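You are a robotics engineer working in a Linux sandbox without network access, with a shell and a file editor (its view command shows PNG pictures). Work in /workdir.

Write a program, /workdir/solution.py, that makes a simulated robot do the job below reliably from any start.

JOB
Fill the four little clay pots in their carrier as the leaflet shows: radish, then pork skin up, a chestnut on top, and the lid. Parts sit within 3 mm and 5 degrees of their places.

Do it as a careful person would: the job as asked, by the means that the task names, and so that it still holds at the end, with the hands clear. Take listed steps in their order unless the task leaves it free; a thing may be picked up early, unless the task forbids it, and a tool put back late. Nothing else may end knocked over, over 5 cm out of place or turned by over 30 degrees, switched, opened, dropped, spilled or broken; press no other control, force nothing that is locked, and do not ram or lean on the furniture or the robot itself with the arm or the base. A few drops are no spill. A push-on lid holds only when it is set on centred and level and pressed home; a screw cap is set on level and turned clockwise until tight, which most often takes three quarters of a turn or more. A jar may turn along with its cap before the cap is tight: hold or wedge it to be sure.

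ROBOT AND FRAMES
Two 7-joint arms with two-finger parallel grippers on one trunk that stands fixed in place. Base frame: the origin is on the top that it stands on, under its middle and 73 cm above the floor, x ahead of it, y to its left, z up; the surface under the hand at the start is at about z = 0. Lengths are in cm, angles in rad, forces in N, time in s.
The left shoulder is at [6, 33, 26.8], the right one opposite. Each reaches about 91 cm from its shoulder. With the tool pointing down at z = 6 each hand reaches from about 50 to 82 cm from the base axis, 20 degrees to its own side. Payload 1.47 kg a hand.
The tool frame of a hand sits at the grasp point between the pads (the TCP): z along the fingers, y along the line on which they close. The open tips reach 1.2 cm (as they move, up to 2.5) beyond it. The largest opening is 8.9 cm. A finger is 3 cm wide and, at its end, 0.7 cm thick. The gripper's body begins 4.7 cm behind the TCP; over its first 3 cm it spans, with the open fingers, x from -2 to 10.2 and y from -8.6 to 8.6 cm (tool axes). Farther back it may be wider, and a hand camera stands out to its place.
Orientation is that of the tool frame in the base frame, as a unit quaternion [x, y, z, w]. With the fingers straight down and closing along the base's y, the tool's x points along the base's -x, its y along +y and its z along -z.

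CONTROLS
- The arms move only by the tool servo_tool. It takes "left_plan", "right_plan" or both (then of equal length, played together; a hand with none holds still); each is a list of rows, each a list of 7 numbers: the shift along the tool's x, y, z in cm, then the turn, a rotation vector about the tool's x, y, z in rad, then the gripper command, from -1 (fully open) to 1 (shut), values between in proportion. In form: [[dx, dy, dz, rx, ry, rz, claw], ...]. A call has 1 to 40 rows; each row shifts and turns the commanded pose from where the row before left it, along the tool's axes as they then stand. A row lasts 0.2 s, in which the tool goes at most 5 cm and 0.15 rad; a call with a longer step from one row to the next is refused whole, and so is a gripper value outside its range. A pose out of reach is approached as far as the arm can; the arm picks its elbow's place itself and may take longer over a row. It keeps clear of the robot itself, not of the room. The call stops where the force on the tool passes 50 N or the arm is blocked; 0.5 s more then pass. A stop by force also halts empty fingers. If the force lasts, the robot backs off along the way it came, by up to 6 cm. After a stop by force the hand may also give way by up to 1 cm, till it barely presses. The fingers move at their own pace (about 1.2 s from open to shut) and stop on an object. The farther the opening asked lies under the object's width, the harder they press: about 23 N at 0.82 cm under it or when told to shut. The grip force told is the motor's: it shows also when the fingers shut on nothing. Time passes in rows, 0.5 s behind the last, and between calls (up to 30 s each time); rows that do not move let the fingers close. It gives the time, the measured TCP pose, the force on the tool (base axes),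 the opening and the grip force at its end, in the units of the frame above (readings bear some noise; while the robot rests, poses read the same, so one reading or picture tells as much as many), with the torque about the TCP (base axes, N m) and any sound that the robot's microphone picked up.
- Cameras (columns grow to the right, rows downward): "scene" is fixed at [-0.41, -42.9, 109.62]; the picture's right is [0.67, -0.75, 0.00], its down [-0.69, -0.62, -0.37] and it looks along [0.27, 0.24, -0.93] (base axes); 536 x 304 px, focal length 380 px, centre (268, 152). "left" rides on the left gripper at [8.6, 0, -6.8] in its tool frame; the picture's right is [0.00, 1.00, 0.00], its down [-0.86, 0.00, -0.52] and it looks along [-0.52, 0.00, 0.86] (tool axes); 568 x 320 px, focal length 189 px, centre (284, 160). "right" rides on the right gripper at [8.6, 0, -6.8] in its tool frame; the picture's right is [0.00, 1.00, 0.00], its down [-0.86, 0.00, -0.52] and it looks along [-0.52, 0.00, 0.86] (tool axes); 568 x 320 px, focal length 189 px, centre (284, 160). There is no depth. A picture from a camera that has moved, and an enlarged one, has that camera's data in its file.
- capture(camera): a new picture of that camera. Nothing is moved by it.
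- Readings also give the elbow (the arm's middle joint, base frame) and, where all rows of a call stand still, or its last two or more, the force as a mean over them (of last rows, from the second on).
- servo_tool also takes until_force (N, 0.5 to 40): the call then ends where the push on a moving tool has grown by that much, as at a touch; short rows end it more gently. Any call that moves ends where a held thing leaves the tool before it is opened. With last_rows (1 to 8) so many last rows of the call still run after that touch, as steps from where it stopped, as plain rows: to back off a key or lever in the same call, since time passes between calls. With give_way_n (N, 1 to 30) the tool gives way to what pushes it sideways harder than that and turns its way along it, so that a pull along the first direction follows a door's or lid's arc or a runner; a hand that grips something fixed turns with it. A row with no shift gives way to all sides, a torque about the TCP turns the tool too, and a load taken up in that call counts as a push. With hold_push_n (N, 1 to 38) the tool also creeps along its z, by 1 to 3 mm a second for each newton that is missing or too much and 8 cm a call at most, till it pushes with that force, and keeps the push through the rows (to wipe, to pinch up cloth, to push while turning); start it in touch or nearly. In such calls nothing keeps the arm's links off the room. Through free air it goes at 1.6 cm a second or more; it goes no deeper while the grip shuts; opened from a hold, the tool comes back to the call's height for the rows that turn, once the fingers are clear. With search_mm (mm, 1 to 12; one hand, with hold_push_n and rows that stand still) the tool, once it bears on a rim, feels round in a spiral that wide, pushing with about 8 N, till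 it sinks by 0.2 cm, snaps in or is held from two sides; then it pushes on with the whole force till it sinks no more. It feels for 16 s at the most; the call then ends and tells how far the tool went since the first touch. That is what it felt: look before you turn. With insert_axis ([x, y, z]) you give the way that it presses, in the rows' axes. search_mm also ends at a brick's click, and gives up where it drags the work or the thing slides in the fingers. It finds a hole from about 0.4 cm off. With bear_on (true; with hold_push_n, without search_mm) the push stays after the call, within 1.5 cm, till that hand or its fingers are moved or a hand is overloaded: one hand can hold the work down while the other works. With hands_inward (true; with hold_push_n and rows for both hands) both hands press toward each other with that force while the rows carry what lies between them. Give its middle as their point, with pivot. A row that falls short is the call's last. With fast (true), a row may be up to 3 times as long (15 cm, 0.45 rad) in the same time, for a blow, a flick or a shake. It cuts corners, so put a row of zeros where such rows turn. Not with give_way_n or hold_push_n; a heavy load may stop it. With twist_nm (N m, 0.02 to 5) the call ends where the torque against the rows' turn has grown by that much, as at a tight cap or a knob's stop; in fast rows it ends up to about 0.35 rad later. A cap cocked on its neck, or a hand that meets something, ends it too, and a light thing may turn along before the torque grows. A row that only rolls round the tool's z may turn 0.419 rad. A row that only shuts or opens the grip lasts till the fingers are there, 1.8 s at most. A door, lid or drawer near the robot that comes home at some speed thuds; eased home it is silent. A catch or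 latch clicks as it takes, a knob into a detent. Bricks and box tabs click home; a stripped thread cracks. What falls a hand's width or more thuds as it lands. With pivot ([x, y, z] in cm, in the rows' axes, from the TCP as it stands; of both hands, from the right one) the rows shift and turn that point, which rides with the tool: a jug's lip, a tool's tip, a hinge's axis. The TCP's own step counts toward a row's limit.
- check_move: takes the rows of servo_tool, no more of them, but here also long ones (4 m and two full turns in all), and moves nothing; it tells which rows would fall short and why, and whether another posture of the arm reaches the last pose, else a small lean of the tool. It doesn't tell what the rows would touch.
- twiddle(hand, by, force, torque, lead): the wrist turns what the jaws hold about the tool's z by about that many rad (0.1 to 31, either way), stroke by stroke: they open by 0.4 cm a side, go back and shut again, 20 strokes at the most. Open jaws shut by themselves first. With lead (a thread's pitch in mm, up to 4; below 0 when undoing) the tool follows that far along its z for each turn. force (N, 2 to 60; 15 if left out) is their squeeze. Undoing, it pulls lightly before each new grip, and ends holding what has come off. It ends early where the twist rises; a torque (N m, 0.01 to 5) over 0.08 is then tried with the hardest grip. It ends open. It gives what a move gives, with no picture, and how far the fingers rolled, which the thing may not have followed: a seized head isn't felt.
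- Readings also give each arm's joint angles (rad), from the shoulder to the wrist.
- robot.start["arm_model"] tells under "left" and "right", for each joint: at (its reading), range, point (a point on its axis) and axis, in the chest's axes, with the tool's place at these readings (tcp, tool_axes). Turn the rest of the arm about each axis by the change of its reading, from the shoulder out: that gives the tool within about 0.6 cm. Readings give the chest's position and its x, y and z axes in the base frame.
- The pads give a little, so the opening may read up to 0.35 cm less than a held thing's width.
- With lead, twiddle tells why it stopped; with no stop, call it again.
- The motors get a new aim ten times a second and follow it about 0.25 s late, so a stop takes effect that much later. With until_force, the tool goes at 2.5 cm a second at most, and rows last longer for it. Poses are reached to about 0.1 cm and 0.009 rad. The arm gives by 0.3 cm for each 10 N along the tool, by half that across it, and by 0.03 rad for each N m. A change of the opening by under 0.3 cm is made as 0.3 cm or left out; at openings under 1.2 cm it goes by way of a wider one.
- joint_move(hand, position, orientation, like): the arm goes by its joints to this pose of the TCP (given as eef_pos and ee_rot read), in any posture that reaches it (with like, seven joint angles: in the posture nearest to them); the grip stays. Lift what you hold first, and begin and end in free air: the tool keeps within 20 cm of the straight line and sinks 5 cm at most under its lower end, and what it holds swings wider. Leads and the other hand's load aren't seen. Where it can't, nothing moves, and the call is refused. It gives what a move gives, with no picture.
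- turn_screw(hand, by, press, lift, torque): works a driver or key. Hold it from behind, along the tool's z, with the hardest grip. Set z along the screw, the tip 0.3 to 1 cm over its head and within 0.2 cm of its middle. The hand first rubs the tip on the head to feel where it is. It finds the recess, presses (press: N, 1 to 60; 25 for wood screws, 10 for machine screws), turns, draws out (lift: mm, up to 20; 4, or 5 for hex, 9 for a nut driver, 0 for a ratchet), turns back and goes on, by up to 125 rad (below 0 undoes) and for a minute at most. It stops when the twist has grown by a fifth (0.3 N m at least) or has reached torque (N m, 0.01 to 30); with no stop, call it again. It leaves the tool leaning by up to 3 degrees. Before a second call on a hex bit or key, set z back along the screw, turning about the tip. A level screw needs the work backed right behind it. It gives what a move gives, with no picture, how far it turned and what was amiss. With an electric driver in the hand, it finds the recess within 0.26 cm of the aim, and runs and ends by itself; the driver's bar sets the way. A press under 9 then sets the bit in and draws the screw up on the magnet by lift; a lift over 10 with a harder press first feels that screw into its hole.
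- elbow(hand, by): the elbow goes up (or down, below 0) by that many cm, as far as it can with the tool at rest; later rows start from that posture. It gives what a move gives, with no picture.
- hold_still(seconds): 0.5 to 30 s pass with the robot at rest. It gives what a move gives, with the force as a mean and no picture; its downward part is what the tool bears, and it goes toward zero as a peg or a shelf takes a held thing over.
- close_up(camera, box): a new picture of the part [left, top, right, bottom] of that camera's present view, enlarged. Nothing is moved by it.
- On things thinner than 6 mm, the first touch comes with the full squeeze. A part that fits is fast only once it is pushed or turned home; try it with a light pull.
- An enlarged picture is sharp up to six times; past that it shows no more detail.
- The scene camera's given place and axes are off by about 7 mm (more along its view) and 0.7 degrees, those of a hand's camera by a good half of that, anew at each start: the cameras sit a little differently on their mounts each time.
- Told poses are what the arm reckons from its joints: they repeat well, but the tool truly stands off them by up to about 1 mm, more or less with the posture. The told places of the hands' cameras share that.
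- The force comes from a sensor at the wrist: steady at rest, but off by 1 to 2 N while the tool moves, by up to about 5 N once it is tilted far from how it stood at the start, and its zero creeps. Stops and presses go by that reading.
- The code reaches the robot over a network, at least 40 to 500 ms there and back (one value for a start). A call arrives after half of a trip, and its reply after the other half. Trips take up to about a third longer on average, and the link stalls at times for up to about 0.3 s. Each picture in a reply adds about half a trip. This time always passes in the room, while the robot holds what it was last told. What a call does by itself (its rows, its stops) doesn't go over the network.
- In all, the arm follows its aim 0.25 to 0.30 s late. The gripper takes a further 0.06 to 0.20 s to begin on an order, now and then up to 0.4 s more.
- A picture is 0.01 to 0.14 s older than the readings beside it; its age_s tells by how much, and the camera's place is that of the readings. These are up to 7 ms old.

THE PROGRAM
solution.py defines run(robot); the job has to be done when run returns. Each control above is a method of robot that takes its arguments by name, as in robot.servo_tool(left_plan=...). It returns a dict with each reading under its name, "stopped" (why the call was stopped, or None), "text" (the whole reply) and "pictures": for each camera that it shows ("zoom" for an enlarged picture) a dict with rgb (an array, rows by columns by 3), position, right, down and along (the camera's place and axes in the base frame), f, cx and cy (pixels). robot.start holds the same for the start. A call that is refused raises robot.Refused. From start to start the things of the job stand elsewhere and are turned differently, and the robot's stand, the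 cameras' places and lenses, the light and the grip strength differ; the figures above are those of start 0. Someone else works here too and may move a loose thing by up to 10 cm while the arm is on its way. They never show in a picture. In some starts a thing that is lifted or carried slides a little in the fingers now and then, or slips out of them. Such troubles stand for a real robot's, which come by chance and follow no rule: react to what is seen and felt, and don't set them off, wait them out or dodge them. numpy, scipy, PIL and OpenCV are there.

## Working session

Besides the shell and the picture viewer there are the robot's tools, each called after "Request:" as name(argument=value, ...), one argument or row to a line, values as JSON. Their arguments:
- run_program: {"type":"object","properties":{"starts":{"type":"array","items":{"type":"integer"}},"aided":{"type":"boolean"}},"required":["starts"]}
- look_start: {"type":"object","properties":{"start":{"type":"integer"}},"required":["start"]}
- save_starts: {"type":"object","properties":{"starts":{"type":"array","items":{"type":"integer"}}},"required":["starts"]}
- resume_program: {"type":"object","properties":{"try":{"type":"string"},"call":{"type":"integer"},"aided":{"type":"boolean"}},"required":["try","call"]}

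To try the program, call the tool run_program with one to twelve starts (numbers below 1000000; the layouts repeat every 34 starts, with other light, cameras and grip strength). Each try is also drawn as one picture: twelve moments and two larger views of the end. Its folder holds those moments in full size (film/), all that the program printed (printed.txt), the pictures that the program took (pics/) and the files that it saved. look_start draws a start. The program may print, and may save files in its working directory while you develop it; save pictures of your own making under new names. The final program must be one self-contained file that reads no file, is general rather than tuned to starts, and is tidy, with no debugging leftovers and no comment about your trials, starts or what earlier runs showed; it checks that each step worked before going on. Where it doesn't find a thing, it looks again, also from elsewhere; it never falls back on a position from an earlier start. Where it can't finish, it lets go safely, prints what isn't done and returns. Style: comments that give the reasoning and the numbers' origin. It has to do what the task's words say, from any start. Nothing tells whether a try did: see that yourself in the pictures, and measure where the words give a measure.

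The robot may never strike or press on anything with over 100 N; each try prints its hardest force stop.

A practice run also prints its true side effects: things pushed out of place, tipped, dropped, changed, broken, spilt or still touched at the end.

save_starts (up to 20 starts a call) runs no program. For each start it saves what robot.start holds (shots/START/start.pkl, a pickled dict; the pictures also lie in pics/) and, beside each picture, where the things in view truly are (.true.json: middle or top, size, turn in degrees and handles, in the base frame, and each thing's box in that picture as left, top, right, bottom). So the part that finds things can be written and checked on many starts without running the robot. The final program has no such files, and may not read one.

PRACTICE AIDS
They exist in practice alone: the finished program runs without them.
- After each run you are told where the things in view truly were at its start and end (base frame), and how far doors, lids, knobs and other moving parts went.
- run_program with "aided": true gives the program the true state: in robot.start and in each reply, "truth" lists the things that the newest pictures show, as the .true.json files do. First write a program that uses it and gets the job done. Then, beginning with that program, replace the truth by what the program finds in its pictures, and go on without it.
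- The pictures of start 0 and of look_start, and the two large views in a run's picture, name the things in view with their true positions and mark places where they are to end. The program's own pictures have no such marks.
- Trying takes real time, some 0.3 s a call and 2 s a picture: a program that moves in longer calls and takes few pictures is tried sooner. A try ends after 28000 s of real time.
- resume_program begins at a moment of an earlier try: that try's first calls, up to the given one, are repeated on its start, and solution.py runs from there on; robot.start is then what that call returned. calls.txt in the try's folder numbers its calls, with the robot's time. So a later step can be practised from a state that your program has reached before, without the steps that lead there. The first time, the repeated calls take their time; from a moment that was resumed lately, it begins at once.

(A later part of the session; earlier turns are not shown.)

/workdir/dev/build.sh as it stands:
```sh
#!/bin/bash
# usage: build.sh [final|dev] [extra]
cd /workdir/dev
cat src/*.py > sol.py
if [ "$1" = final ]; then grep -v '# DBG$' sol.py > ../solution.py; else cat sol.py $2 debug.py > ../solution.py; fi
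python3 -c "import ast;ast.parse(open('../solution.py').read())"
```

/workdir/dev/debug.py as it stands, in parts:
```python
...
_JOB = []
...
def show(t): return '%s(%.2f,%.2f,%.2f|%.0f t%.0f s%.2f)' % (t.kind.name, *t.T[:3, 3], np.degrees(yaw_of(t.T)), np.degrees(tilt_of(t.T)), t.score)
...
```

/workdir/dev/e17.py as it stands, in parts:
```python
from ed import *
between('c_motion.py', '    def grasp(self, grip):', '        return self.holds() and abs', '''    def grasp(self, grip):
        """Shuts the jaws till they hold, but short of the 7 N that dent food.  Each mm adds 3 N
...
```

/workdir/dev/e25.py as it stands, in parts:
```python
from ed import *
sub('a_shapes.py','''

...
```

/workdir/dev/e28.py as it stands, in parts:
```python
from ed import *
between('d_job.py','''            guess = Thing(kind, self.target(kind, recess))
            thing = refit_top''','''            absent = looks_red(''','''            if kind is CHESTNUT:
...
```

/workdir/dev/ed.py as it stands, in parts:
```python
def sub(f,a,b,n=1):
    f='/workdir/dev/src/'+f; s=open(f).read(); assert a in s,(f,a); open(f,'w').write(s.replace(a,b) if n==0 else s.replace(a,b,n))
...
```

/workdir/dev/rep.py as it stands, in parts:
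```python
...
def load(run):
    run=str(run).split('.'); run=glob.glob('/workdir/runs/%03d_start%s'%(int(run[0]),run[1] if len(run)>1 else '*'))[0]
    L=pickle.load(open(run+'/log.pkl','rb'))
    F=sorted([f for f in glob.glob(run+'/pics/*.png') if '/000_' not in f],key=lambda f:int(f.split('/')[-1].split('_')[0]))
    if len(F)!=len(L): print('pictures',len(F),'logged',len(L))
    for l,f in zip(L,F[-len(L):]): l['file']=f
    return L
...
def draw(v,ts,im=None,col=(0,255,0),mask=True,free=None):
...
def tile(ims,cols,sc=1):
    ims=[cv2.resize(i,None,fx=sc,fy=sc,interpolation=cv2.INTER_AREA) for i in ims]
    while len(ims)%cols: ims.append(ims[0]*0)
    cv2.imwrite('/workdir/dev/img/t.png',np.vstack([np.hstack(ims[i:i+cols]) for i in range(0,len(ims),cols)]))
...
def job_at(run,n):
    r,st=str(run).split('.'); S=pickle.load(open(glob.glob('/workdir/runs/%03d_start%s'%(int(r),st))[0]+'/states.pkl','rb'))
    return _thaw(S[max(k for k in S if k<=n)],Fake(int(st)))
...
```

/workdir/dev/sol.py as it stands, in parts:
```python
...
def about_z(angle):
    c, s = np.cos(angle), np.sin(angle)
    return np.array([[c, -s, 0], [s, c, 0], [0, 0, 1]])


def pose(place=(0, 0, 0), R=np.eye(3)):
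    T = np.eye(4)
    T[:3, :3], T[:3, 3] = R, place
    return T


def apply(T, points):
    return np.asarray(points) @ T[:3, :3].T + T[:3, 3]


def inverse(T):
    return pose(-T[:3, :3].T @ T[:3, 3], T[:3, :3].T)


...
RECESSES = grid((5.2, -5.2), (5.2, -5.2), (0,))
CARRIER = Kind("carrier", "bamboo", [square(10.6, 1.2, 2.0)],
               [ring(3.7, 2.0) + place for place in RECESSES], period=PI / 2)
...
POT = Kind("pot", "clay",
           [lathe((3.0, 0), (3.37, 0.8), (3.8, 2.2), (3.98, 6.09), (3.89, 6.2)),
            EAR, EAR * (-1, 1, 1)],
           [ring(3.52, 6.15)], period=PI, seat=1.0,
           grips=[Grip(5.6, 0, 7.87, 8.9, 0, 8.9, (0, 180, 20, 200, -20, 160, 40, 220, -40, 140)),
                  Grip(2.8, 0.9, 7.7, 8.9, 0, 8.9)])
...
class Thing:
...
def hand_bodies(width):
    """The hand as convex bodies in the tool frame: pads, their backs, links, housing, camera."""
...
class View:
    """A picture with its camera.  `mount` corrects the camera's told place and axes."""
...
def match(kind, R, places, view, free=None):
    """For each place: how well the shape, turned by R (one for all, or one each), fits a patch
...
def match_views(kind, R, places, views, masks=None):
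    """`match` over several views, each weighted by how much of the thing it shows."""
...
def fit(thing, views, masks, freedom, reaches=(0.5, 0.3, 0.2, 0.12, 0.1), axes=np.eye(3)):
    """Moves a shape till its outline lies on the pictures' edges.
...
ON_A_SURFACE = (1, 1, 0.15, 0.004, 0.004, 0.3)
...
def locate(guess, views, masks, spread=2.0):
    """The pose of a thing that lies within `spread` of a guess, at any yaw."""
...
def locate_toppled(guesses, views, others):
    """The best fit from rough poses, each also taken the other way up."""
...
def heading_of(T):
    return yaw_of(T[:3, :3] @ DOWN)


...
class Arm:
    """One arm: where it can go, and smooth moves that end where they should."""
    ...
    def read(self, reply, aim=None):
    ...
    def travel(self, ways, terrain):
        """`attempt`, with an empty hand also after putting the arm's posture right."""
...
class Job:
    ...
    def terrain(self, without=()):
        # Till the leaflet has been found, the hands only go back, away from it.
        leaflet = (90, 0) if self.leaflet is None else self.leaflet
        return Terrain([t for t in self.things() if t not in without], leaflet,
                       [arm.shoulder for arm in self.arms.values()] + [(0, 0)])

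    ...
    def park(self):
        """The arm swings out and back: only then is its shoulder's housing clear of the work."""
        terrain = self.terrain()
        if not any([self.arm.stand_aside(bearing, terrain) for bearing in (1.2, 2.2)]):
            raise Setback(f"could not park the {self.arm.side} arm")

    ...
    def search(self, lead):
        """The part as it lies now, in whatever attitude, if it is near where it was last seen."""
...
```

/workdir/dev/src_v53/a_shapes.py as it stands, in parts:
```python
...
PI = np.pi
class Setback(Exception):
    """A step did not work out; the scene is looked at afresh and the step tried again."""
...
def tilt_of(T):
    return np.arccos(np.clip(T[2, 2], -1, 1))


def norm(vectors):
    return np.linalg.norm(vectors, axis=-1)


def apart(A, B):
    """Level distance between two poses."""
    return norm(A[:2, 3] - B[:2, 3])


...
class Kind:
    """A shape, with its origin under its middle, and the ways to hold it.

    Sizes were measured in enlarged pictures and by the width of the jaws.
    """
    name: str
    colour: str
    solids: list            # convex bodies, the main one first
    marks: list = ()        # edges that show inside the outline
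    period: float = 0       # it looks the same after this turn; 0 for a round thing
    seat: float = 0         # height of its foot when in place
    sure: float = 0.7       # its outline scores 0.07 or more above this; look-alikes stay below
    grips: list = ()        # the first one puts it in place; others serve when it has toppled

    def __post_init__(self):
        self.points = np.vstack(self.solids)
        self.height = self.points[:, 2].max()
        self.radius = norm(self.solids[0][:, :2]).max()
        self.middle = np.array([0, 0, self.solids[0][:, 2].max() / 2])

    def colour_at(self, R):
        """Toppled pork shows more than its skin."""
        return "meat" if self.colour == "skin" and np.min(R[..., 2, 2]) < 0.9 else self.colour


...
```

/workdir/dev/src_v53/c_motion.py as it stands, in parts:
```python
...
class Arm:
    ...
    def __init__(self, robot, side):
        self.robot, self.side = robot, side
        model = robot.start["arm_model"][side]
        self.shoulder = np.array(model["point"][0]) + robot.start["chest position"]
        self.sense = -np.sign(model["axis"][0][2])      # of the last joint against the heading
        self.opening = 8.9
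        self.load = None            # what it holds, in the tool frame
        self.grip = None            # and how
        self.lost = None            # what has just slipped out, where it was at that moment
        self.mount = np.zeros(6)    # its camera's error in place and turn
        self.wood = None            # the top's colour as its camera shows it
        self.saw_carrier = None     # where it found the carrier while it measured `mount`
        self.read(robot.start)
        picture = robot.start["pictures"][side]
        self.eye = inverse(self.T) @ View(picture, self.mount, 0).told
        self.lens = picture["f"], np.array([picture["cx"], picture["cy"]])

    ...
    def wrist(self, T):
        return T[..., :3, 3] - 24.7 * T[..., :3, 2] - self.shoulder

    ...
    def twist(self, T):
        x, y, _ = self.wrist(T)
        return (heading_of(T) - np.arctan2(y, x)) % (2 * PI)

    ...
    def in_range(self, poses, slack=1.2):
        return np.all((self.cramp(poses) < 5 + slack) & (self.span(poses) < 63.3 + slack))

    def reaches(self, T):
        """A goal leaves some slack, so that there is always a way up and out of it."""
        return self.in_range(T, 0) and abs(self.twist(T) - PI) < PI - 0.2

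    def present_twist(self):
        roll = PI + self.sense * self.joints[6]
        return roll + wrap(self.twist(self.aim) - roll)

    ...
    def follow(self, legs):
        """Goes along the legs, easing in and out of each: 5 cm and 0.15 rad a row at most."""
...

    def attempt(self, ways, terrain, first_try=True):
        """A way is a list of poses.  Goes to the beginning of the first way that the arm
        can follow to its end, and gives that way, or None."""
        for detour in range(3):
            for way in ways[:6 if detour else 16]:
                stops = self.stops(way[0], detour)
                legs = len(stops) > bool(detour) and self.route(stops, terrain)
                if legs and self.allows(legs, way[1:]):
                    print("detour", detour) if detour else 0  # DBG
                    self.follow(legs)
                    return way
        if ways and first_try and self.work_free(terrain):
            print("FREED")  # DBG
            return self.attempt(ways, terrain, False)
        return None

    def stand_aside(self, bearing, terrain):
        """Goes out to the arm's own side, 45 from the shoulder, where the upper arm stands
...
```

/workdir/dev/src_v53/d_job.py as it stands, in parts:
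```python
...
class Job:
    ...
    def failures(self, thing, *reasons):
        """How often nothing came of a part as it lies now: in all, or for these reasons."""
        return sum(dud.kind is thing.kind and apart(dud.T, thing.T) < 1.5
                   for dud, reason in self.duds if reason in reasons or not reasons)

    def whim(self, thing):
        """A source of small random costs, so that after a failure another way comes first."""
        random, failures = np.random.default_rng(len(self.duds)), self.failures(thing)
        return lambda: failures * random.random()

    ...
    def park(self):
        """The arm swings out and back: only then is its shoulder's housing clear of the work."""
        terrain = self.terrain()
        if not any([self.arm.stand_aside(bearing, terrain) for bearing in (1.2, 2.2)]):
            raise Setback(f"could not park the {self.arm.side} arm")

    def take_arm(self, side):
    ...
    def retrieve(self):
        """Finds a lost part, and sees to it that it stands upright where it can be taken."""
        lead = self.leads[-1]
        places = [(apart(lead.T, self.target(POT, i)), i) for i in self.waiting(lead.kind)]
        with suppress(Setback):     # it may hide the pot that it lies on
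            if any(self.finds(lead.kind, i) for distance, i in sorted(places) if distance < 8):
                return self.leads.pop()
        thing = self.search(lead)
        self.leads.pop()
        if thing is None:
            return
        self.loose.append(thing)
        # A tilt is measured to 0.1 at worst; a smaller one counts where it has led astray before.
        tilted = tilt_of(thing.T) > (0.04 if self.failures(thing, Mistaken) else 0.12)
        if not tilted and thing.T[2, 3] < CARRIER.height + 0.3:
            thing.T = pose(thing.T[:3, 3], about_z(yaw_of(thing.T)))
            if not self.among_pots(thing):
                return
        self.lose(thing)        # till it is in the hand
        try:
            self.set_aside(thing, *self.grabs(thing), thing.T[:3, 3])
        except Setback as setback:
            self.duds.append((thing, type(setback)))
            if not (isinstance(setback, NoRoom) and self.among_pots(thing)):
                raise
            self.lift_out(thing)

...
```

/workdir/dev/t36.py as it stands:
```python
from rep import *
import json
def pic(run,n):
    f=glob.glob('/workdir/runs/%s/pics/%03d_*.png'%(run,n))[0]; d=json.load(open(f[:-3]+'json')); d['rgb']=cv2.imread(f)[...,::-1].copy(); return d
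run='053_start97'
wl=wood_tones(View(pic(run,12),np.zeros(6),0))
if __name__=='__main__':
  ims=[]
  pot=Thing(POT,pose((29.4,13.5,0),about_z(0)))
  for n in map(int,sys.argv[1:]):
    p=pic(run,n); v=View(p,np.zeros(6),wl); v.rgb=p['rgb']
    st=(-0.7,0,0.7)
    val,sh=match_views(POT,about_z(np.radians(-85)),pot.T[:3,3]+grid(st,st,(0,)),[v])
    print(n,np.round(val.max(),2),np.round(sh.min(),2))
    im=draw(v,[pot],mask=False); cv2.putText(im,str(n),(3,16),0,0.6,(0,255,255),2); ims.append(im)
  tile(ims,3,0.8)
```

View /workdir/dev/img/t.png

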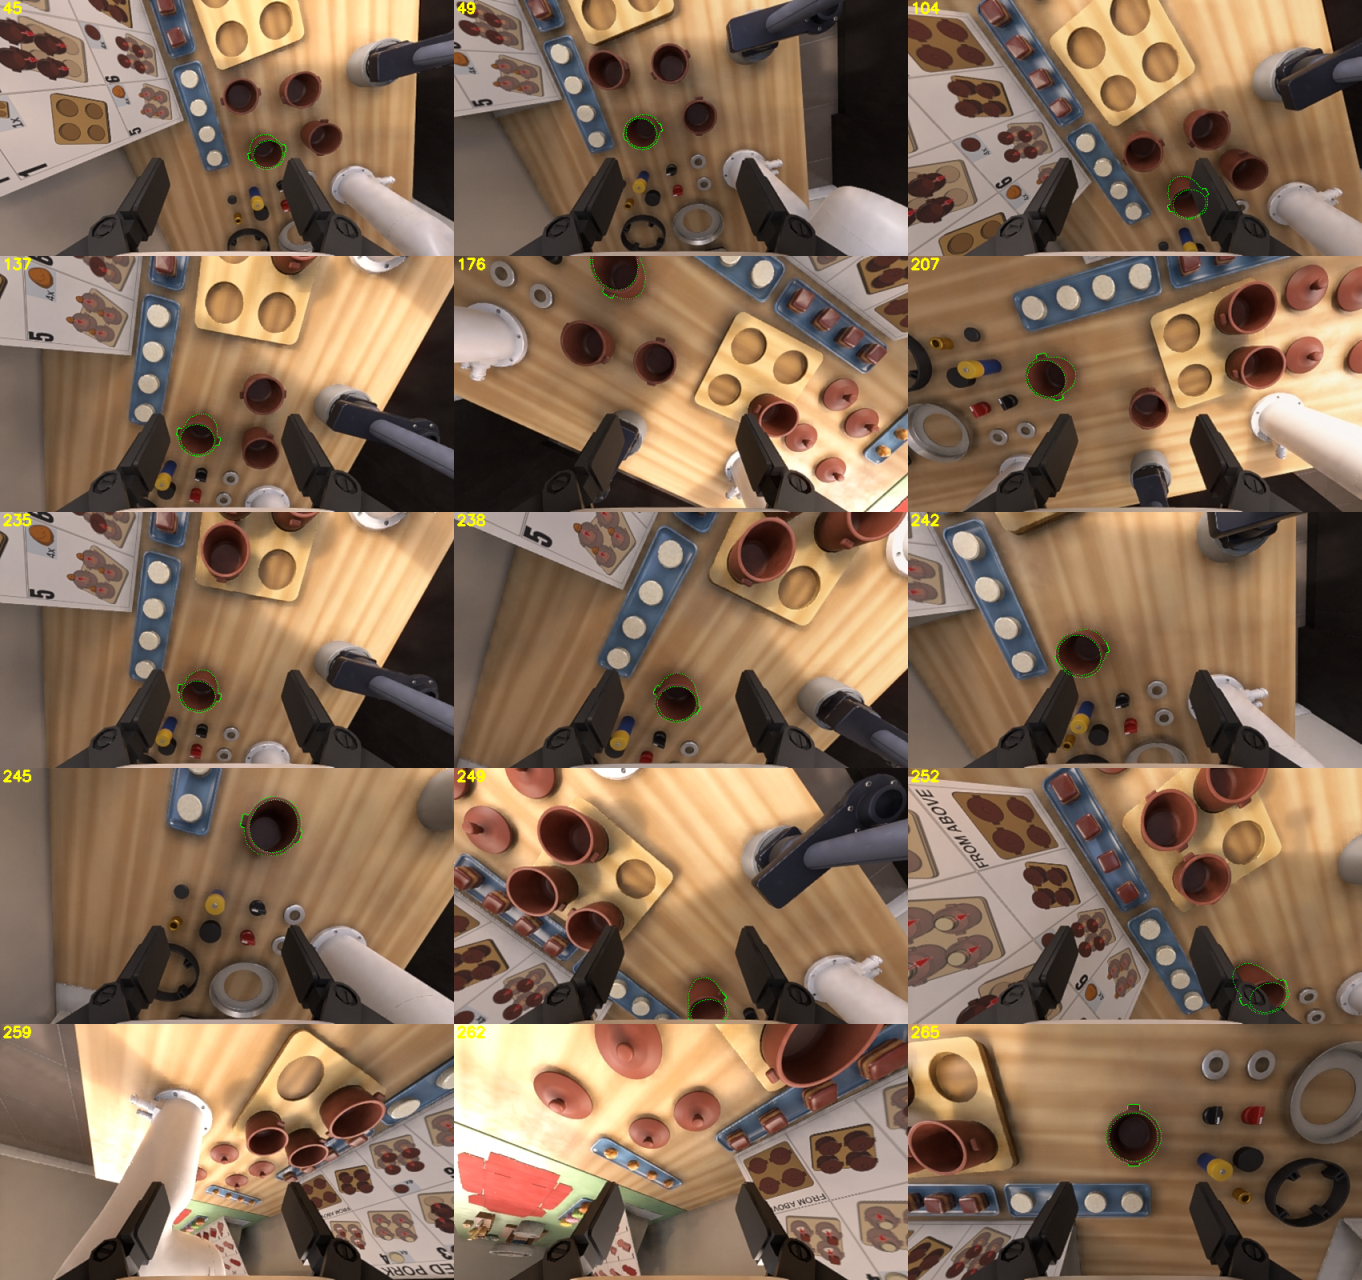

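```bash
cd /workdir/dev; cat > t37.py <<'E'
from t36 import *
ims=[]
pot=Thing(POT,pose((29.4,13.5,0),about_z(0)))
for n in map(int,sys.argv[1:]):
    p=pic(run,n); v=View(p,np.zeros(6),wl); v.rgb=p['rgb']
    im=draw(v,[pot],mask=False); cv2.putText(im,str(n),(3,16),0,0.6,(0,255,255),2); ims.append(im)
tile(ims,3,0.8)
E
python3 t37.py 140 148 152 155 158 268 271 275 278 282 285 296; sed -n 118,145p ../runs/053_start97/calls.txt | paste - - - -
```

```text
118 193.6 s check_move	119 198.4 s servo_tool	120 201.7 s joint_move	121 202.0 s check_move
122 207.4 s servo_tool	123 207.6 s close_up	124 208.2 s check_move	125 210.4 s servo_tool
126 210.7 s capture	127 211.3 s check_move	128 213.1 s servo_tool	129 213.4 s close_up
130 213.8 s check_move	131 216.4 s servo_tool	132 216.7 s close_up	133 217.1 s check_move
134 221.1 s servo_tool	135 221.4 s close_up	136 221.8 s check_move	137 227.4 s servo_tool
138 227.6 s close_up	139 232.2 s elbow	140 232.5 s check_move	141 233.9 s servo_tool
142 234.1 s close_up	143 234.6 s check_move	144 237.0 s servo_tool	145 237.2 s close_up
```

View /workdir/dev/img/t.png

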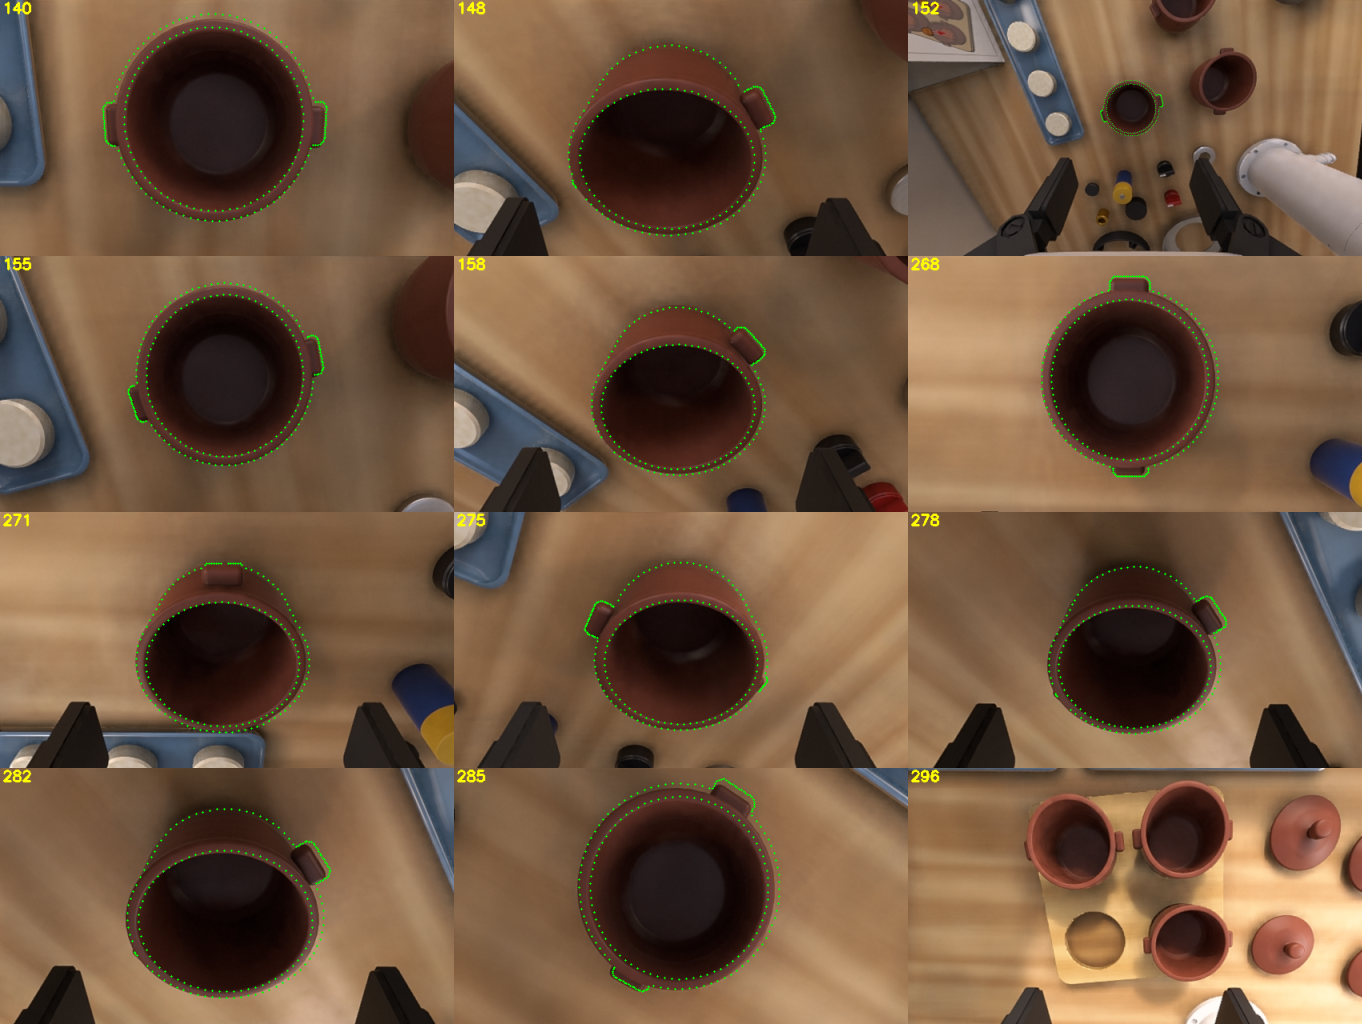

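```bash
cd /workdir/dev; cat > t38.py <<'E'
from t36 import *
L=load('54.97')
l=[l for l in L if 'left' in l['file'] and abs(l['mount']).max()>0][0]
mount,wood=l['mount'],l['wood']
print(mount,wood,wl)
def V(n):
    p=pic(run,n); v=View(p,mount,wood); v.rgb=p['rgb']
    A=pickle.load(open('/workdir/shots/29/start.pkl','rb'))
    # hand: from the camera's pose
    eye=inverse(l['T'])@View(dict(l['pic'],rgb=p['rgb']),np.zeros(6),0).told
    T=v.told@inverse(eye)
    v=View(p,mount,wood,[apply(T,b) for b in hand_bodies(8.9)[:6]]); v.rgb=p['rgb']
    return v
if __name__=='__main__':
  ims=[]
  for ns in ((140,148),(155,158),(268,271),(282,285)):
    vs=[V(n) for n in ns]
    for g in ((29,13.68),(29.5,13.18),(30,13.7)):
        guess=Thing(POT,pose((*g,0),about_z(np.radians(-85))))
        t=locate(guess,vs,[v.free for v in vs])
        print(ns,show(t),t.extent,match_views(POT,t.T[:3,:3],t.T[None,:3,3],vs)[0][0])
    t2=fit(Thing(POT,pose((29.4,13.5,0),about_z(0))),vs,[v.free for v in vs],ON_A_SURFACE,(0.2,0.12,0.1)); print('  from truth',show(t2))
    for v in vs: ims+=[draw(v,[t]),cv2.cvtColor((v.colours['clay']*255).astype('u1'),cv2.COLOR_GRAY2BGR)]
  tile(ims,4,0.6)
E
python3 t38.py
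```

```text
[ 0.04675875 -0.01029061 -0.26573598 -0.00286104  0.00406773 -0.00403182] [-0.05166026 -0.57184786  4.6434326 ] [-0.05142964 -0.5714457   4.6412497 ]
(140, 148) pot(29.31,13.54,0.05|-1 t0 s0.66) 378 0.9062892198562622
(140, 148) pot(29.31,13.54,0.05|-1 t0 s0.66) 378 0.9062892198562622
(140, 148) pot(29.31,13.54,0.05|-1 t0 s0.66) 378 0.9063510100046794
  from truth pot(29.31,13.55,0.04|-1 t0 s0.65)
(155, 158) pot(29.33,13.51,0.07|-1 t0 s0.84) 371 0.9003727038701375
(155, 158) pot(29.33,13.51,0.07|-1 t0 s0.84) 371 0.9003727038701375
(155, 158) pot(29.33,13.52,0.07|-1 t0 s0.84) 371 0.9005544980367024
  from truth pot(29.34,13.52,0.07|-1 t0 s0.84)
(268, 271) pot(29.38,13.49,0.08|-1 t0 s0.85) 355 0.9153876701990764
(268, 271) pot(29.38,13.49,0.08|-1 t0 s0.85) 355 0.9153876701990764
(268, 271) pot(29.38,13.49,0.08|-1 t0 s0.85) 355 0.9153521458307903
  from truth pot(29.39,13.50,0.08|-1 t0 s0.84)
(282, 285) pot(29.32,13.48,0.08|-1 t0 s0.82) 376 0.8756165504455566
(282, 285) pot(29.32,13.48,0.08|-1 t0 s0.82) 376 0.8756165504455566
(282, 285) pot(29.32,13.48,0.08|-1 t0 s0.82) 376 0.8756003777186077
  from truth pot(29.32,13.48,0.08|-1 t0 s0.82)
```

View /workdir/dev/img/t.png

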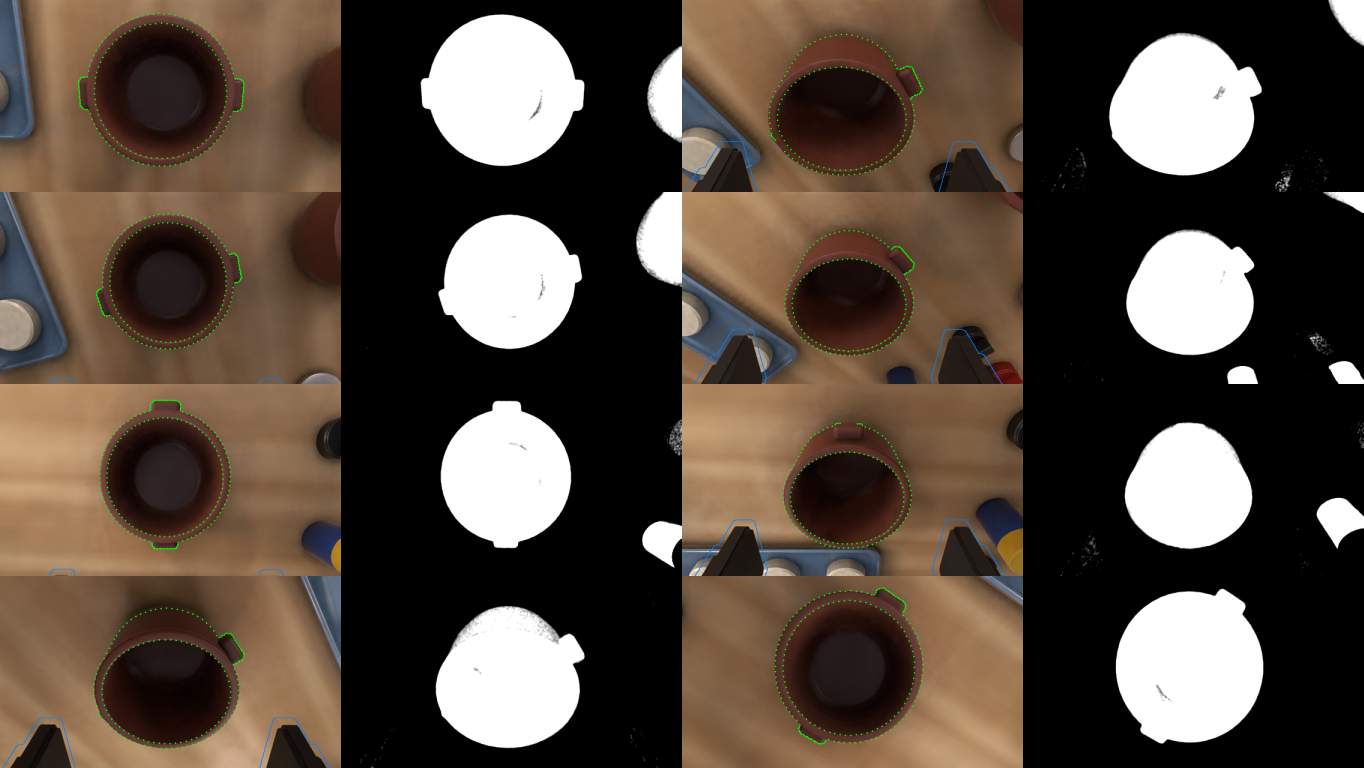

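```bash
cd /workdir/dev; cat > t39.py <<'E'
from t38 import *
for n in (140,148,155,158):
    v=V(n); t=fit(Thing(POT,pose((29.35,13.5,0.05),about_z(0))),[v],[v.free],(1,1,1,0.004,0.004,0.3),(0.2,0.12,0.1)); print(n,show(t),np.round(v.told[:3,3],1), pic(run,n).get('age_s'))
    t=fit(Thing(POT,pose((29.35,13.5,0.05),about_z(0))),[v],[v.free],(1,1,0.01,0.004,0.004,0.3),(0.2,0.12,0.1)); print('    ',show(t))
l2=[l for l in L if 'right' in l['file']][0]
eye=inverse(l2['T'])@View(dict(l2['pic'],rgb=np.zeros((320,568,3),'u1')),np.zeros(6),0).told
for n in (543,547,551,554,558,561):
    v=View(pic(run,n),np.zeros(6),0); T=v.told@inverse(eye)
    print(n,np.round(T[:3,3],1),np.round(heading_of(T),2),np.round(T[:3,2],2))
E
python3 t39.py; awk '{print $NF}' ../runs/053_start97/calls.txt | tail -n +480 | uniq -c | head -40; tail -2 ../runs/053_start97/calls.txt; sed -n 480,500p ../runs/053_start97/calls.txt; ls ../runs/053_start97/pics | tail -3
```

```text
[ 0.04675875 -0.01029061 -0.26573598 -0.00286104  0.00406773 -0.00403182] [-0.05166026 -0.57184786  4.6434326 ] [-0.05142964 -0.5714457   4.6412497 ]
140 pot(29.30,13.57,0.01|-1 t0 s0.89) [28.8 13.2 19.9] 0.051
     pot(29.29,13.56,0.05|-1 t0 s0.87)
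148 pot(29.38,13.53,0.06|-1 t0 s0.83) [24.6  6.2 17.5] 0.046
     pot(29.39,13.54,0.05|-1 t0 s0.82)
155 pot(29.34,13.53,0.08|-1 t0 s0.91) [29.2 13.2 20.4] 0.025
     pot(29.34,13.53,0.05|-1 t0 s0.90)
158 pot(29.38,13.53,0.04|-1 t0 s0.84) [23.2  7.2 18. ] 0.049
     pot(29.37,13.53,0.05|-1 t0 s0.84)
543 [ 31.4 -63.2  20.8] -2.61 [ 0.25  0.15 -0.96]
547 [ 11.8 -20.9  19.1] -1.31 [ 0.07 -0.28 -0.96]
551 [ 37.8 -21.9  20.7] -2.35 [ 0.2   0.21 -0.96]
554 [ 17.  -10.7  20.7] -1.31 [-0.08  0.28 -0.96]
558 [-2.4 11.6 19.7] -1.31 [ 0.07 -0.29 -0.96]
561 [-5.3 10.4 27.7] -1.01 [ 0.16 -0.25 -0.96]
      1 servo_tool
      1 capture
      1 elbow
      1 check_move
      1 servo_tool
      1 joint_move
      1 check_move
      1 servo_tool
      1 capture
      1 check_move
      1 servo_tool
      1 capture
      1 check_move
      1 servo_tool
      1 capture
      1 check_move
      1 servo_tool
      1 capture
      1 elbow
      1 check_move
      1 servo_tool
      1 capture
      1 check_move
      1 servo_tool
      1 capture
      1 elbow
      1 check_move
      1 servo_tool
      1 capture
      1 check_move
      1 servo_tool
      1 close_up
    132 check_move
642 1131.0 s check_move
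643 1134.4 s check_move
480 783.3 s servo_tool
481 783.6 s capture
482 785.5 s elbow
483 785.8 s check_move
484 791.4 s servo_tool
485 795.2 s joint_move
486 795.5 s check_move
487 798.7 s servo_tool
488 799.0 s capture
489 799.6 s check_move
490 802.5 s servo_tool
491 802.8 s capture
492 803.6 s check_move
493 806.2 s servo_tool
494 806.5 s capture
495 807.1 s check_move
496 812.7 s servo_tool
497 813.0 s capture
498 814.9 s elbow
499 815.2 s check_move
500 819.2 s servo_tool
558_right.png
561_zoom.json
561_zoom.png
```

```bash
cd /workdir/dev; cat > t40.py <<'E'
import glob,re,collections,numpy as np
D=collections.defaultdict(list)
for f in sorted(glob.glob('/workdir/runs/0[3-5]*/log.txt')):
    ls=open(f).read().split('\n')
    for i,l in enumerate(ls):
        m=re.match(r'examine (\w+)\((.*?)\|.*?\) \w+\((.*?)\|.* s([\d.]+)\)',l)
        if m:
            mm=re.search(r'match ([\d.]+) floor (-?[\d.]+)',ls[i+1]) or re.search(r'match ([\d.]+) floor (-?[\d.]+)',ls[i+2])
            rej=any('does not lie' in x for x in ls[i+1:i+4])
            if mm: D[m[1]].append((float(m[4]),float(mm[1]),float(mm[2]),rej,f.split('/')[3],m[3]))
for k,v in D.items():
    ok=np.array([x[0] for x in v if not x[3]])
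    print(k,len(v),'accepted pct 0,0.5,2,10,50',np.percentile(ok,[0,0.5,2,10,50]).round(2))
    for x in sorted([x for x in v if x[3] and x[0]>0.45],reverse=True)[:14]: print('   rej',x)
E
python3 t40.py
cat > t41.py <<'E'
from t38 import *
for ns in ((155,158,161,165,170,173),(268,271,275,278,282,285)):
    vs=[V(n) for n in ns]
    t=locate_toppled([Thing(POT,pose((29.3,13.4,0),about_z(0.05)))],vs,[]); print(show(t))
E
python3 t41.py
```

```text
pot 242 accepted pct 0,0.5,2,10,50 [0.71 0.72 0.78 0.83 0.87]
radish 238 accepted pct 0,0.5,2,10,50 [0.81 0.84 0.9  0.93 0.97]
pork 226 accepted pct 0,0.5,2,10,50 [0.67 0.73 0.74 0.78 0.83]
   rej (0.65, 0.23, -0.01, True, '050_start203', '18.98,-18.52,-0.01')
   rej (0.62, 0.79, 0.02, True, '035_start9', '47.96,-7.29,0.50')
   rej (0.61, 0.34, -0.08, True, '050_start203', '19.44,-71.88,-0.08')
   rej (0.6, 0.65, -0.14, True, '035_start27', '41.81,-13.47,0.34')
   rej (0.57, 0.5, 0.15, True, '050_start203', '15.14,-71.59,0.15')
   rej (0.54, 0.72, 0.93, True, '048_start47', '49.32,-29.50,1.41')
   rej (0.54, 0.48, 0.08, True, '035_start27', '43.88,-11.87,0.56')
chestnut 240 accepted pct 0,0.5,2,10,50 [0.72 0.79 0.81 0.84 0.87]
   rej (0.68, 0.87, -0.04, True, '040_start39', '41.90,39.88,-0.04')
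   rej (0.66, 0.79, -0.43, True, '050_start209', '41.99,39.80,-0.43')
   rej (0.65, 0.16, 0.11, True, '040_start39', '37.36,40.62,0.11')
   rej (0.63, 0.95, -0.04, True, '050_start208', '46.78,45.12,-0.04')
   rej (0.63, 0.87, -0.32, True, '050_start209', '42.06,39.86,-0.32')
   rej (0.62, 0.87, -0.33, True, '050_start209', '42.05,39.86,-0.33')
   rej (0.62, 0.19, -0.11, True, '040_start39', '36.11,43.03,-0.11')
   rej (0.61, 0.89, -0.13, True, '050_start209', '41.86,39.74,-0.13')
   rej (0.58, 0.23, 0.06, True, '040_start39', '35.79,33.47,0.06')
   rej (0.54, 0.27, 0.68, True, '040_start39', '37.67,-64.55,0.68')
   rej (0.54, 0.24, -0.24, True, '040_start39', '34.35,-35.11,1.76')
   rej (0.53, 0.38, -0.12, True, '040_start39', '22.21,-34.78,1.88')
   rej (0.51, 0.3, 0.34, True, '040_start39', '36.52,-64.37,0.34')
lid 186 accepted pct 0,0.5,2,10,50 [0.64 0.66 0.68 0.76 0.83]
   rej (0.59, 0.96, 0.19, True, '050_start202', '42.20,-33.84,0.19')
   rej (0.55, 0.98, 0.22, True, '050_start202', '42.25,-33.82,0.22')
   rej (0.53, 0.44, -0.04, True, '050_start201', '31.04,3.18,-0.04')
   rej (0.49, 0.47, -0.0, True, '048_start35', '36.87,-26.99,-0.00')
[ 0.04675875 -0.01029061 -0.26573598 -0.00286104  0.00406773 -0.00403182] [-0.05166026 -0.57184786  4.6434326 ] [-0.05142964 -0.5714457   4.6412497 ]
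pot(29.35,13.47,0.11|-1 t0 s0.73)
pot(29.35,13.49,0.12|-0 t0 s0.73)
```

```bash
cd /workdir/dev; cat > t42.py <<'E'
import glob,re,collections,pickle,numpy as np
D=collections.defaultdict(list); W=[]
for f in sorted(glob.glob('/workdir/runs/0[45]*/log.txt')):
    for l in open(f):
        m=re.match(r'placed (\w+)\(.* s([\d.]+)\)',l)
        if m: D[m[1]].append(float(m[2]))
        m=re.match(r'stays ([\d.]+)',l)
        if m: D['stays'].append(float(m[1]))
    try: L=pickle.load(open(f[:-3]+'pkl','rb'))
    except Exception as e: continue
    for l in L:
        T=l['T']; w=T[:3,3]-24.7*T[:3,2]; W.append((l.get('side'),*w[:2],f.split('/')[3],l['n']))
for k,v in D.items(): print(k,len(v),np.percentile(v,[0,0.5,2,10,50]).round(2))
print(L[0].keys())
X=sorted([w for w in W if w[0] and (w[2]<0)==(w[0]=='left') and w[1]<14],key=lambda w:w[1]); print(len(X),len(W))
for w in X[:8]+X[8::12]: print(w[0],round(w[1],1),round(w[2],1),w[3:])
E
python3 t42.py; python3 - <<'E'
import json,glob
xs=[]
for f in glob.glob('/workdir/shots/*/pics/000_scene.true.json'):
    d=json.load(open(f)); d=d if isinstance(d,list) else d.get('things',d)
    for t in d:
        if 'carrier' in t['name']: xs.append([round(v) for v in (t.get('middle') or t.get('top'))[:2]])
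print(sorted(xs))
E
```

```text
stays 2109 [0.   0.45 0.51 0.62 0.73]
pot 224 [0.75 0.76 0.77 0.83 0.86]
radish 268 [0.74 0.74 0.99 0.99 1.  ]
pork 212 [0.73 0.73 0.74 0.8  0.87]
chestnut 218 [0.89 0.89 0.9  0.92 0.95]
lid 165 [0.68 0.71 0.74 0.77 0.81]
dict_keys(['n', 'side', 'pic', 'T', 'width', 'mount', 'wood', 'point', 'truth', 'things', 'load', 'leaflet', 'stacks'])
93 11214
left 2.1 -19.4 ('045_start38', 318)
left 2.2 -19.1 ('045_start38', 666)
left 2.2 -19.2 ('045_start38', 494)
left 2.3 -19.6 ('045_start38', 378)
left 3.4 -15.9 ('040_start39', 772)
right 3.8 18.4 ('050_start202', 836)
right 3.8 18.6 ('050_start202', 993)
left 4.2 -18.1 ('045_start38', 374)
left 6.4 -16.5 ('050_start209', 1774)
right 10.1 13.4 ('052_start75', 409)
left 12.0 -9.5 ('050_start207', 439)
left 12.3 -9.1 ('050_start207', 445)
right 13.0 9.8 ('050_start203', 1296)
right 13.4 9.6 ('050_start208', 1579)
left 13.8 -12.3 ('045_start38', 481)
left 14.0 -9.0 ('050_start208', 1410)Traceback (most recent call last):
  File "<stdin>", line 6, in <module>
TypeError: 'NoneType' object is not subscriptable
```

```bash
cd /workdir/dev; cat debug.py | head -70; cat exp_go.py; cat ed.py
```

```text
# ================= dev only
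import pickle as _pk, time as _time
_LOG = []; _REAL = {}; _TRUTH = {}
_snap = Arm.snap
class _Spy:
    def __init__(s, r): s._r = r; s.start = r.start; s.Refused = r.Refused; s.n = 0; s.last = None; s.time = 0
    def __getattr__(s, name):
        f = getattr(s._r, name)
        def call(**kw):
            s.n += 1; t0 = _time.time(); r = f(**kw); _REAL[name] = _REAL.get(name, 0) + _time.time() - t0; s.last = r; s.time = r.get('time_s', s.time)
            if name == 'check_move' and 'every row is in reach' not in r['text']: print('   CHECK', s.n, r['text'][:260].replace('\n', ' '))
            if name == 'servo_tool' and r['stopped']: print('   STOP', s.n, r['stopped'][:150], r['left_force'], r['right_force'])
            if name == 'servo_tool' and ('ound' in r['text']): print('   SOUND', s.n, [l for l in r['text'].split('\n') if 'ound' in l])
            return r
        return call
def _snap2(self, point=None, radius=None):
    v = _snap(self, point, radius); r = self.robot.last
    pic = list(r['pictures'].values())[0]
    v.n = self.robot.n; print('   pic', v.n, 'elbow', np.round(self.elbow)) if self.elbow[2] < 42 else 0; v.truth = r.get('truth')
    _LOG.append(dict(n=v.n, side=self.side, pic={k: pic[k] for k in pic if k != 'rgb'}, T=self.T, width=self.width, mount=self.mount, wood=self.wood,
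                     point=point, truth=v.truth, things=[(t.kind.name, t.T.copy(), t.score) for t in _JOB[0].things()],
                     load=self.load and (self.load.kind.name, self.load.T), leaflet=_JOB[0].leaflet, stacks=[len(s) for s in _JOB[0].stacks]))
    return v
Arm.snap = _snap2
_JOB = []
_init = Job.__init__
def _init2(self, robot):
    _init(self, robot); _JOB[:] = [self]
Job.__init__ = _init2
def show(t): return '%s(%.2f,%.2f,%.2f|%.0f t%.0f s%.2f)' % (t.kind.name, *t.T[:3, 3], np.degrees(yaw_of(t.T)), np.degrees(tilt_of(t.T)), t.score)
_run = run
def run(robot):
    t0 = _time.time()
    import sys, io
    out = sys.stdout; buf = open('log.txt', 'w'); sys.stdout = buf
    try: _run(_Spy(robot))
    except Exception:
        import traceback; traceback.print_exc(file=buf)
    finally:
        buf.write('real %s cpu %.0f\n' % ({k: round(v) for k, v in _REAL.items()}, _time.process_time()))
        sys.stdout = out; buf.close(); _pk.dump(_LOG, open('log.pkl', 'wb'))
        L = open('log.txt').read().strip().split('\n')
        print(L[-2][:150], '| real %.0f s' % (_time.time() - t0))
def _freeze(job):
    ids = {}
    def enc(x):
        if isinstance(x, Thing): return ('T', ids.setdefault(id(x), len(ids)), x.kind.name, x.T.tolist(), float(x.score))
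        if isinstance(x, Kind): return ('K', x.name)
        if isinstance(x, Grip): return None
        if isinstance(x, type): return ('Y', x.__name__)
        if isinstance(x, Arm): return ('A', x.side)
        if isinstance(x, np.ndarray): return ('N', x.tolist())
        if isinstance(x, np.generic): return x.item()
        if isinstance(x, Counter): return ('C', [(enc(k), v) for k, v in x.items()])
        if isinstance(x, dict): return ('D', [(k, enc(v)) for k, v in x.items() if k not in ('robot', 'arms', 'setbacks')])
        if isinstance(x, (list, tuple, set)): return (type(x).__name__, [enc(v) for v in x])
        return x
    return enc(dict(job=job.__dict__, left=job.arms['left'].__dict__, right=job.arms['right'].__dict__))
_STATES = {}
_step = Job.step
def _step2(self):
    _STATES[self.robot.n] = _freeze(self); _pk.dump(_STATES, open('states.pkl', 'wb'))
    return _step(self)
Job.step = _step2
def experiment(job):
    job.duds = []; job.corrections.clear()
    job.work(); job.leave(); job.report()
def sub(f,a,b,n=1):
    f='/workdir/dev/src/'+f; s=open(f).read(); assert a in s,(f,a); open(f,'w').write(s.replace(a,b) if n==0 else s.replace(a,b,n))
def between(f,a,b,new):
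    f='/workdir/dev/src/'+f; s=open(f).read(); i=s.index(a); j=s.index(b,i) if b else len(s); open(f,'w').write(s[:i]+new+s[j:])
```

```bash
cd /workdir/dev; cat > e29.py <<'E'
from ed import *
sub('a_shapes.py','''    sure: float = 0.7       # its outline scores 0.07 or more above this; look-alikes stay below
''','''    sure: float = 0.64      # its outline mostly scores 0.1 or more above this; look-alikes below
''')
sub('c_motion.py','''        self.lost = None            # what has just slipped out, where it was at that moment
''','''        self.lost = None            # what has just slipped out, where it was at that moment
        self.trail = []             # the routes that it has taken
''')
sub('c_motion.py','''        """A goal leaves some slack, so that there is always a way up and out of it."""
        return self.in_range(T, 0) and abs(self.twist(T) - PI) < PI - 0.2
''','''        """A goal leaves some slack, so that there is always a way up and out of it.
        On the other arm's side the wrist stays ahead of the mast, or the arm would hook round."""
        x, y, _ = self.wrist(T) + self.shoulder
        return self.in_range(T, 0) and abs(self.twist(T) - PI) < PI - 0.2 \\
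            and (x > 11 or y * self.shoulder[1] > 0)
''')
sub('c_motion.py','''    def attempt(self, ways, terrain, first_try=True):''','''    def retrace(self):
        """Goes back along the route that led here, a way out of any corner.  False if none did."""
        if not self.trail or norm((self.trail[-1][-1][-1] - self.aim)[:3, 3]) > 1:
            return False
        self.follow([leg[::-1] for leg in self.trail.pop()[::-1]])
        print("RETRACED", np.round(self.T[:3, 3], 1))  # DBG
        return True

    def attempt(self, ways, terrain, first_try=True):''')
sub('c_motion.py','''                    self.follow(legs)
                    return way
''','''                    self.follow(legs)
                    self.trail.append(legs)
                    return way
''')
sub('d_job.py','''        if not any([self.arm.stand_aside(bearing, terrain) for bearing in (1.2, 2.2)]):
            raise Setback(f"could not park the {self.arm.side} arm")
''','''        while not any([self.arm.stand_aside(bearing, terrain) for bearing in (1.2, 2.2)]):
            if not self.arm.retrace():
                raise Setback(f"could not park the {self.arm.side} arm")
''')
sub('d_job.py','''        tilted = tilt_of(thing.T) > (0.04 if self.failures(thing, Mistaken) else 0.12)
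''','''        tilted = tilt_of(thing.T) > (0.04 if self.failures(thing, Mistaken) else 0.12)
        if thing.score > thing.kind.sure:
            self.trust(thing)
''')
sub('d_job.py','''    def whim(self, thing):''','''    def trust(self, thing):
        """A part is genuine after all.  Two pictures can disagree by the arm's 1 mm of error,
        which spoils a fit; that it did so here now only counts as a plain failure."""
        self.duds = [(dud, None if reason is Mistaken and apart(dud.T, thing.T) < 1.5 else reason)
                     for dud, reason in self.duds]

    def whim(self, thing):''')
E
PYTHONPATH=. python3 e29.py; awk 'length>100 && !/# DBG$/' src/*.py; grep -n "sure" src/a_shapes.py; cat thaw.py
```

```text
149:    Sizes were measured in enlarged pictures and by the width of the jaws.
157:    sure: float = 0.64      # its outline mostly scores 0.1 or more above this; look-alikes below
189:              seat=1.6, sure=0.67, grips=[Grip(1.15, 2.0, 4.19, 5.4, 4.0, 4.6)])
194:            period=PI / 2, seat=3.1, sure=0.63,
209:    period=2 * PI, seat=5.7, sure=0.72,
217:           seat=6.6, sure=0.63,
def _thaw(state, robot, read=False):
    K = {k.name: k for k in STEPS + [CARRIER]}; made = {}
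    arms = {s: Arm.__new__(Arm) for s in ('left', 'right')}
    def dec(x):
        if not isinstance(x, tuple): return x
        if x[0] == 'T': return made.setdefault(x[1], Thing(K[x[2]], np.array(x[3]), x[4]))
        if x[0] == 'Y': return globals()[x[1]]
        if x[0] == 'K': return K[x[1]]
        if x[0] == 'A': return arms[x[1]]
        if x[0] == 'N': return np.array(x[1])
        if x[0] == 'C': return Counter({dec(k): v for k, v in x[1]})
        if x[0] == 'D': return {k: dec(v) for k, v in x[1]}
        return dict(list=list, tuple=tuple, set=set)[x[0]](dec(v) for v in x[1])
    d = dec(state); init = Arm.__init__; Arm.__init__ = lambda *a: None
    job = Job(robot); Arm.__init__ = init
    job.__dict__.update(d['job']); job.arms = arms
    job.duds = [x if isinstance(x, tuple) else (x, Setback) for x in job.duds]
    if d['job'].get('lead'): job.leads.append(job.lead)
    for s, a in arms.items():
        a.__dict__.update(d[s]); a.robot = robot
        t = a.load or a.lost; a.grip = t and t.kind.grips[0]
        if read: a.read(robot.start, a.aim)
    return job
```

```bash
cd /workdir/dev; sed -i "s/('robot', 'arms', 'setbacks')/('robot', 'arms', 'setbacks', 'trail')/" debug.py; sed -i "s/a.robot = robot$/a.robot = robot; a.trail = []/" thaw.py
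sed -n 496,512p ../runs/053_start97/calls.txt | paste - - - -
cat > t43.py <<'E'
from t38 import *
l2=[l for l in L if 'right' in l['file']][0]
eye=inverse(l2['T'])@View(dict(l2['pic'],rgb=np.zeros((320,568,3),'u1')),np.zeros(6),0).told
P=[(View(pic(run,n),np.zeros(6),0).told@inverse(eye)).tolist() for n in (554,558,561)]
j=job_at('54.97',200)
open('exp_mast.py','w').write('''
def run(robot):
    robot.start.setdefault("arm_model", %r)
    job = Job.__new__(Job); _JOB[:] = [job]
    job.robot = robot; job.loose = []; job.leaflet = %r
    job.carrier = Thing(CARRIER, np.array(%r))
    job.stacks = [[Thing(POT, job.carrier.T @ pose(r + (0, 0, 1)))] for r in RECESSES]
    arm = Arm.__new__(Arm); m = robot.start["arm_model"]["right"]
    arm.robot, arm.side, arm.opening, arm.load, arm.trail = robot, "right", 8.9, None, []
    arm.shoulder = np.array(%r); arm.sense = %r; arm.read(robot.start); job.arm = arm; job.arms = dict(right=arm)
    for T in %r:
        print("to", arm.travel([[np.array(T)]], job.terrain()) is not None, np.round(arm.T[:3, 3], 1))
    job.park()
    print("parked", np.round(arm.T[:3, 3], 1)); print("end")
'''%(dict(right=0),tuple(map(float,j.leaflet)),j.carrier.T.tolist(),j.arms['right'].shoulder.tolist(),float(j.arms['right'].sense),P))
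E
python3 t43.py; ./build.sh dev exp_mast.py
```

```text
496 812.7 s servo_tool	497 813.0 s capture	498 814.9 s elbow	499 815.2 s check_move
500 819.2 s servo_tool	501 819.5 s capture	502 820.1 s check_move	503 823.7 s servo_tool
504 824.0 s capture	505 825.7 s elbow	506 827.4 s check_move	507 831.9 s servo_tool
508 832.2 s capture	509 833.2 s check_move	510 835.2 s servo_tool	511 835.5 s close_up
512 840.1 s check_move			
[ 0.04675875 -0.01029061 -0.26573598 -0.00286104  0.00406773 -0.00403182] [-0.05166026 -0.57184786  4.6434326 ] [-0.05142964 -0.5714457   4.6412497 ]
```

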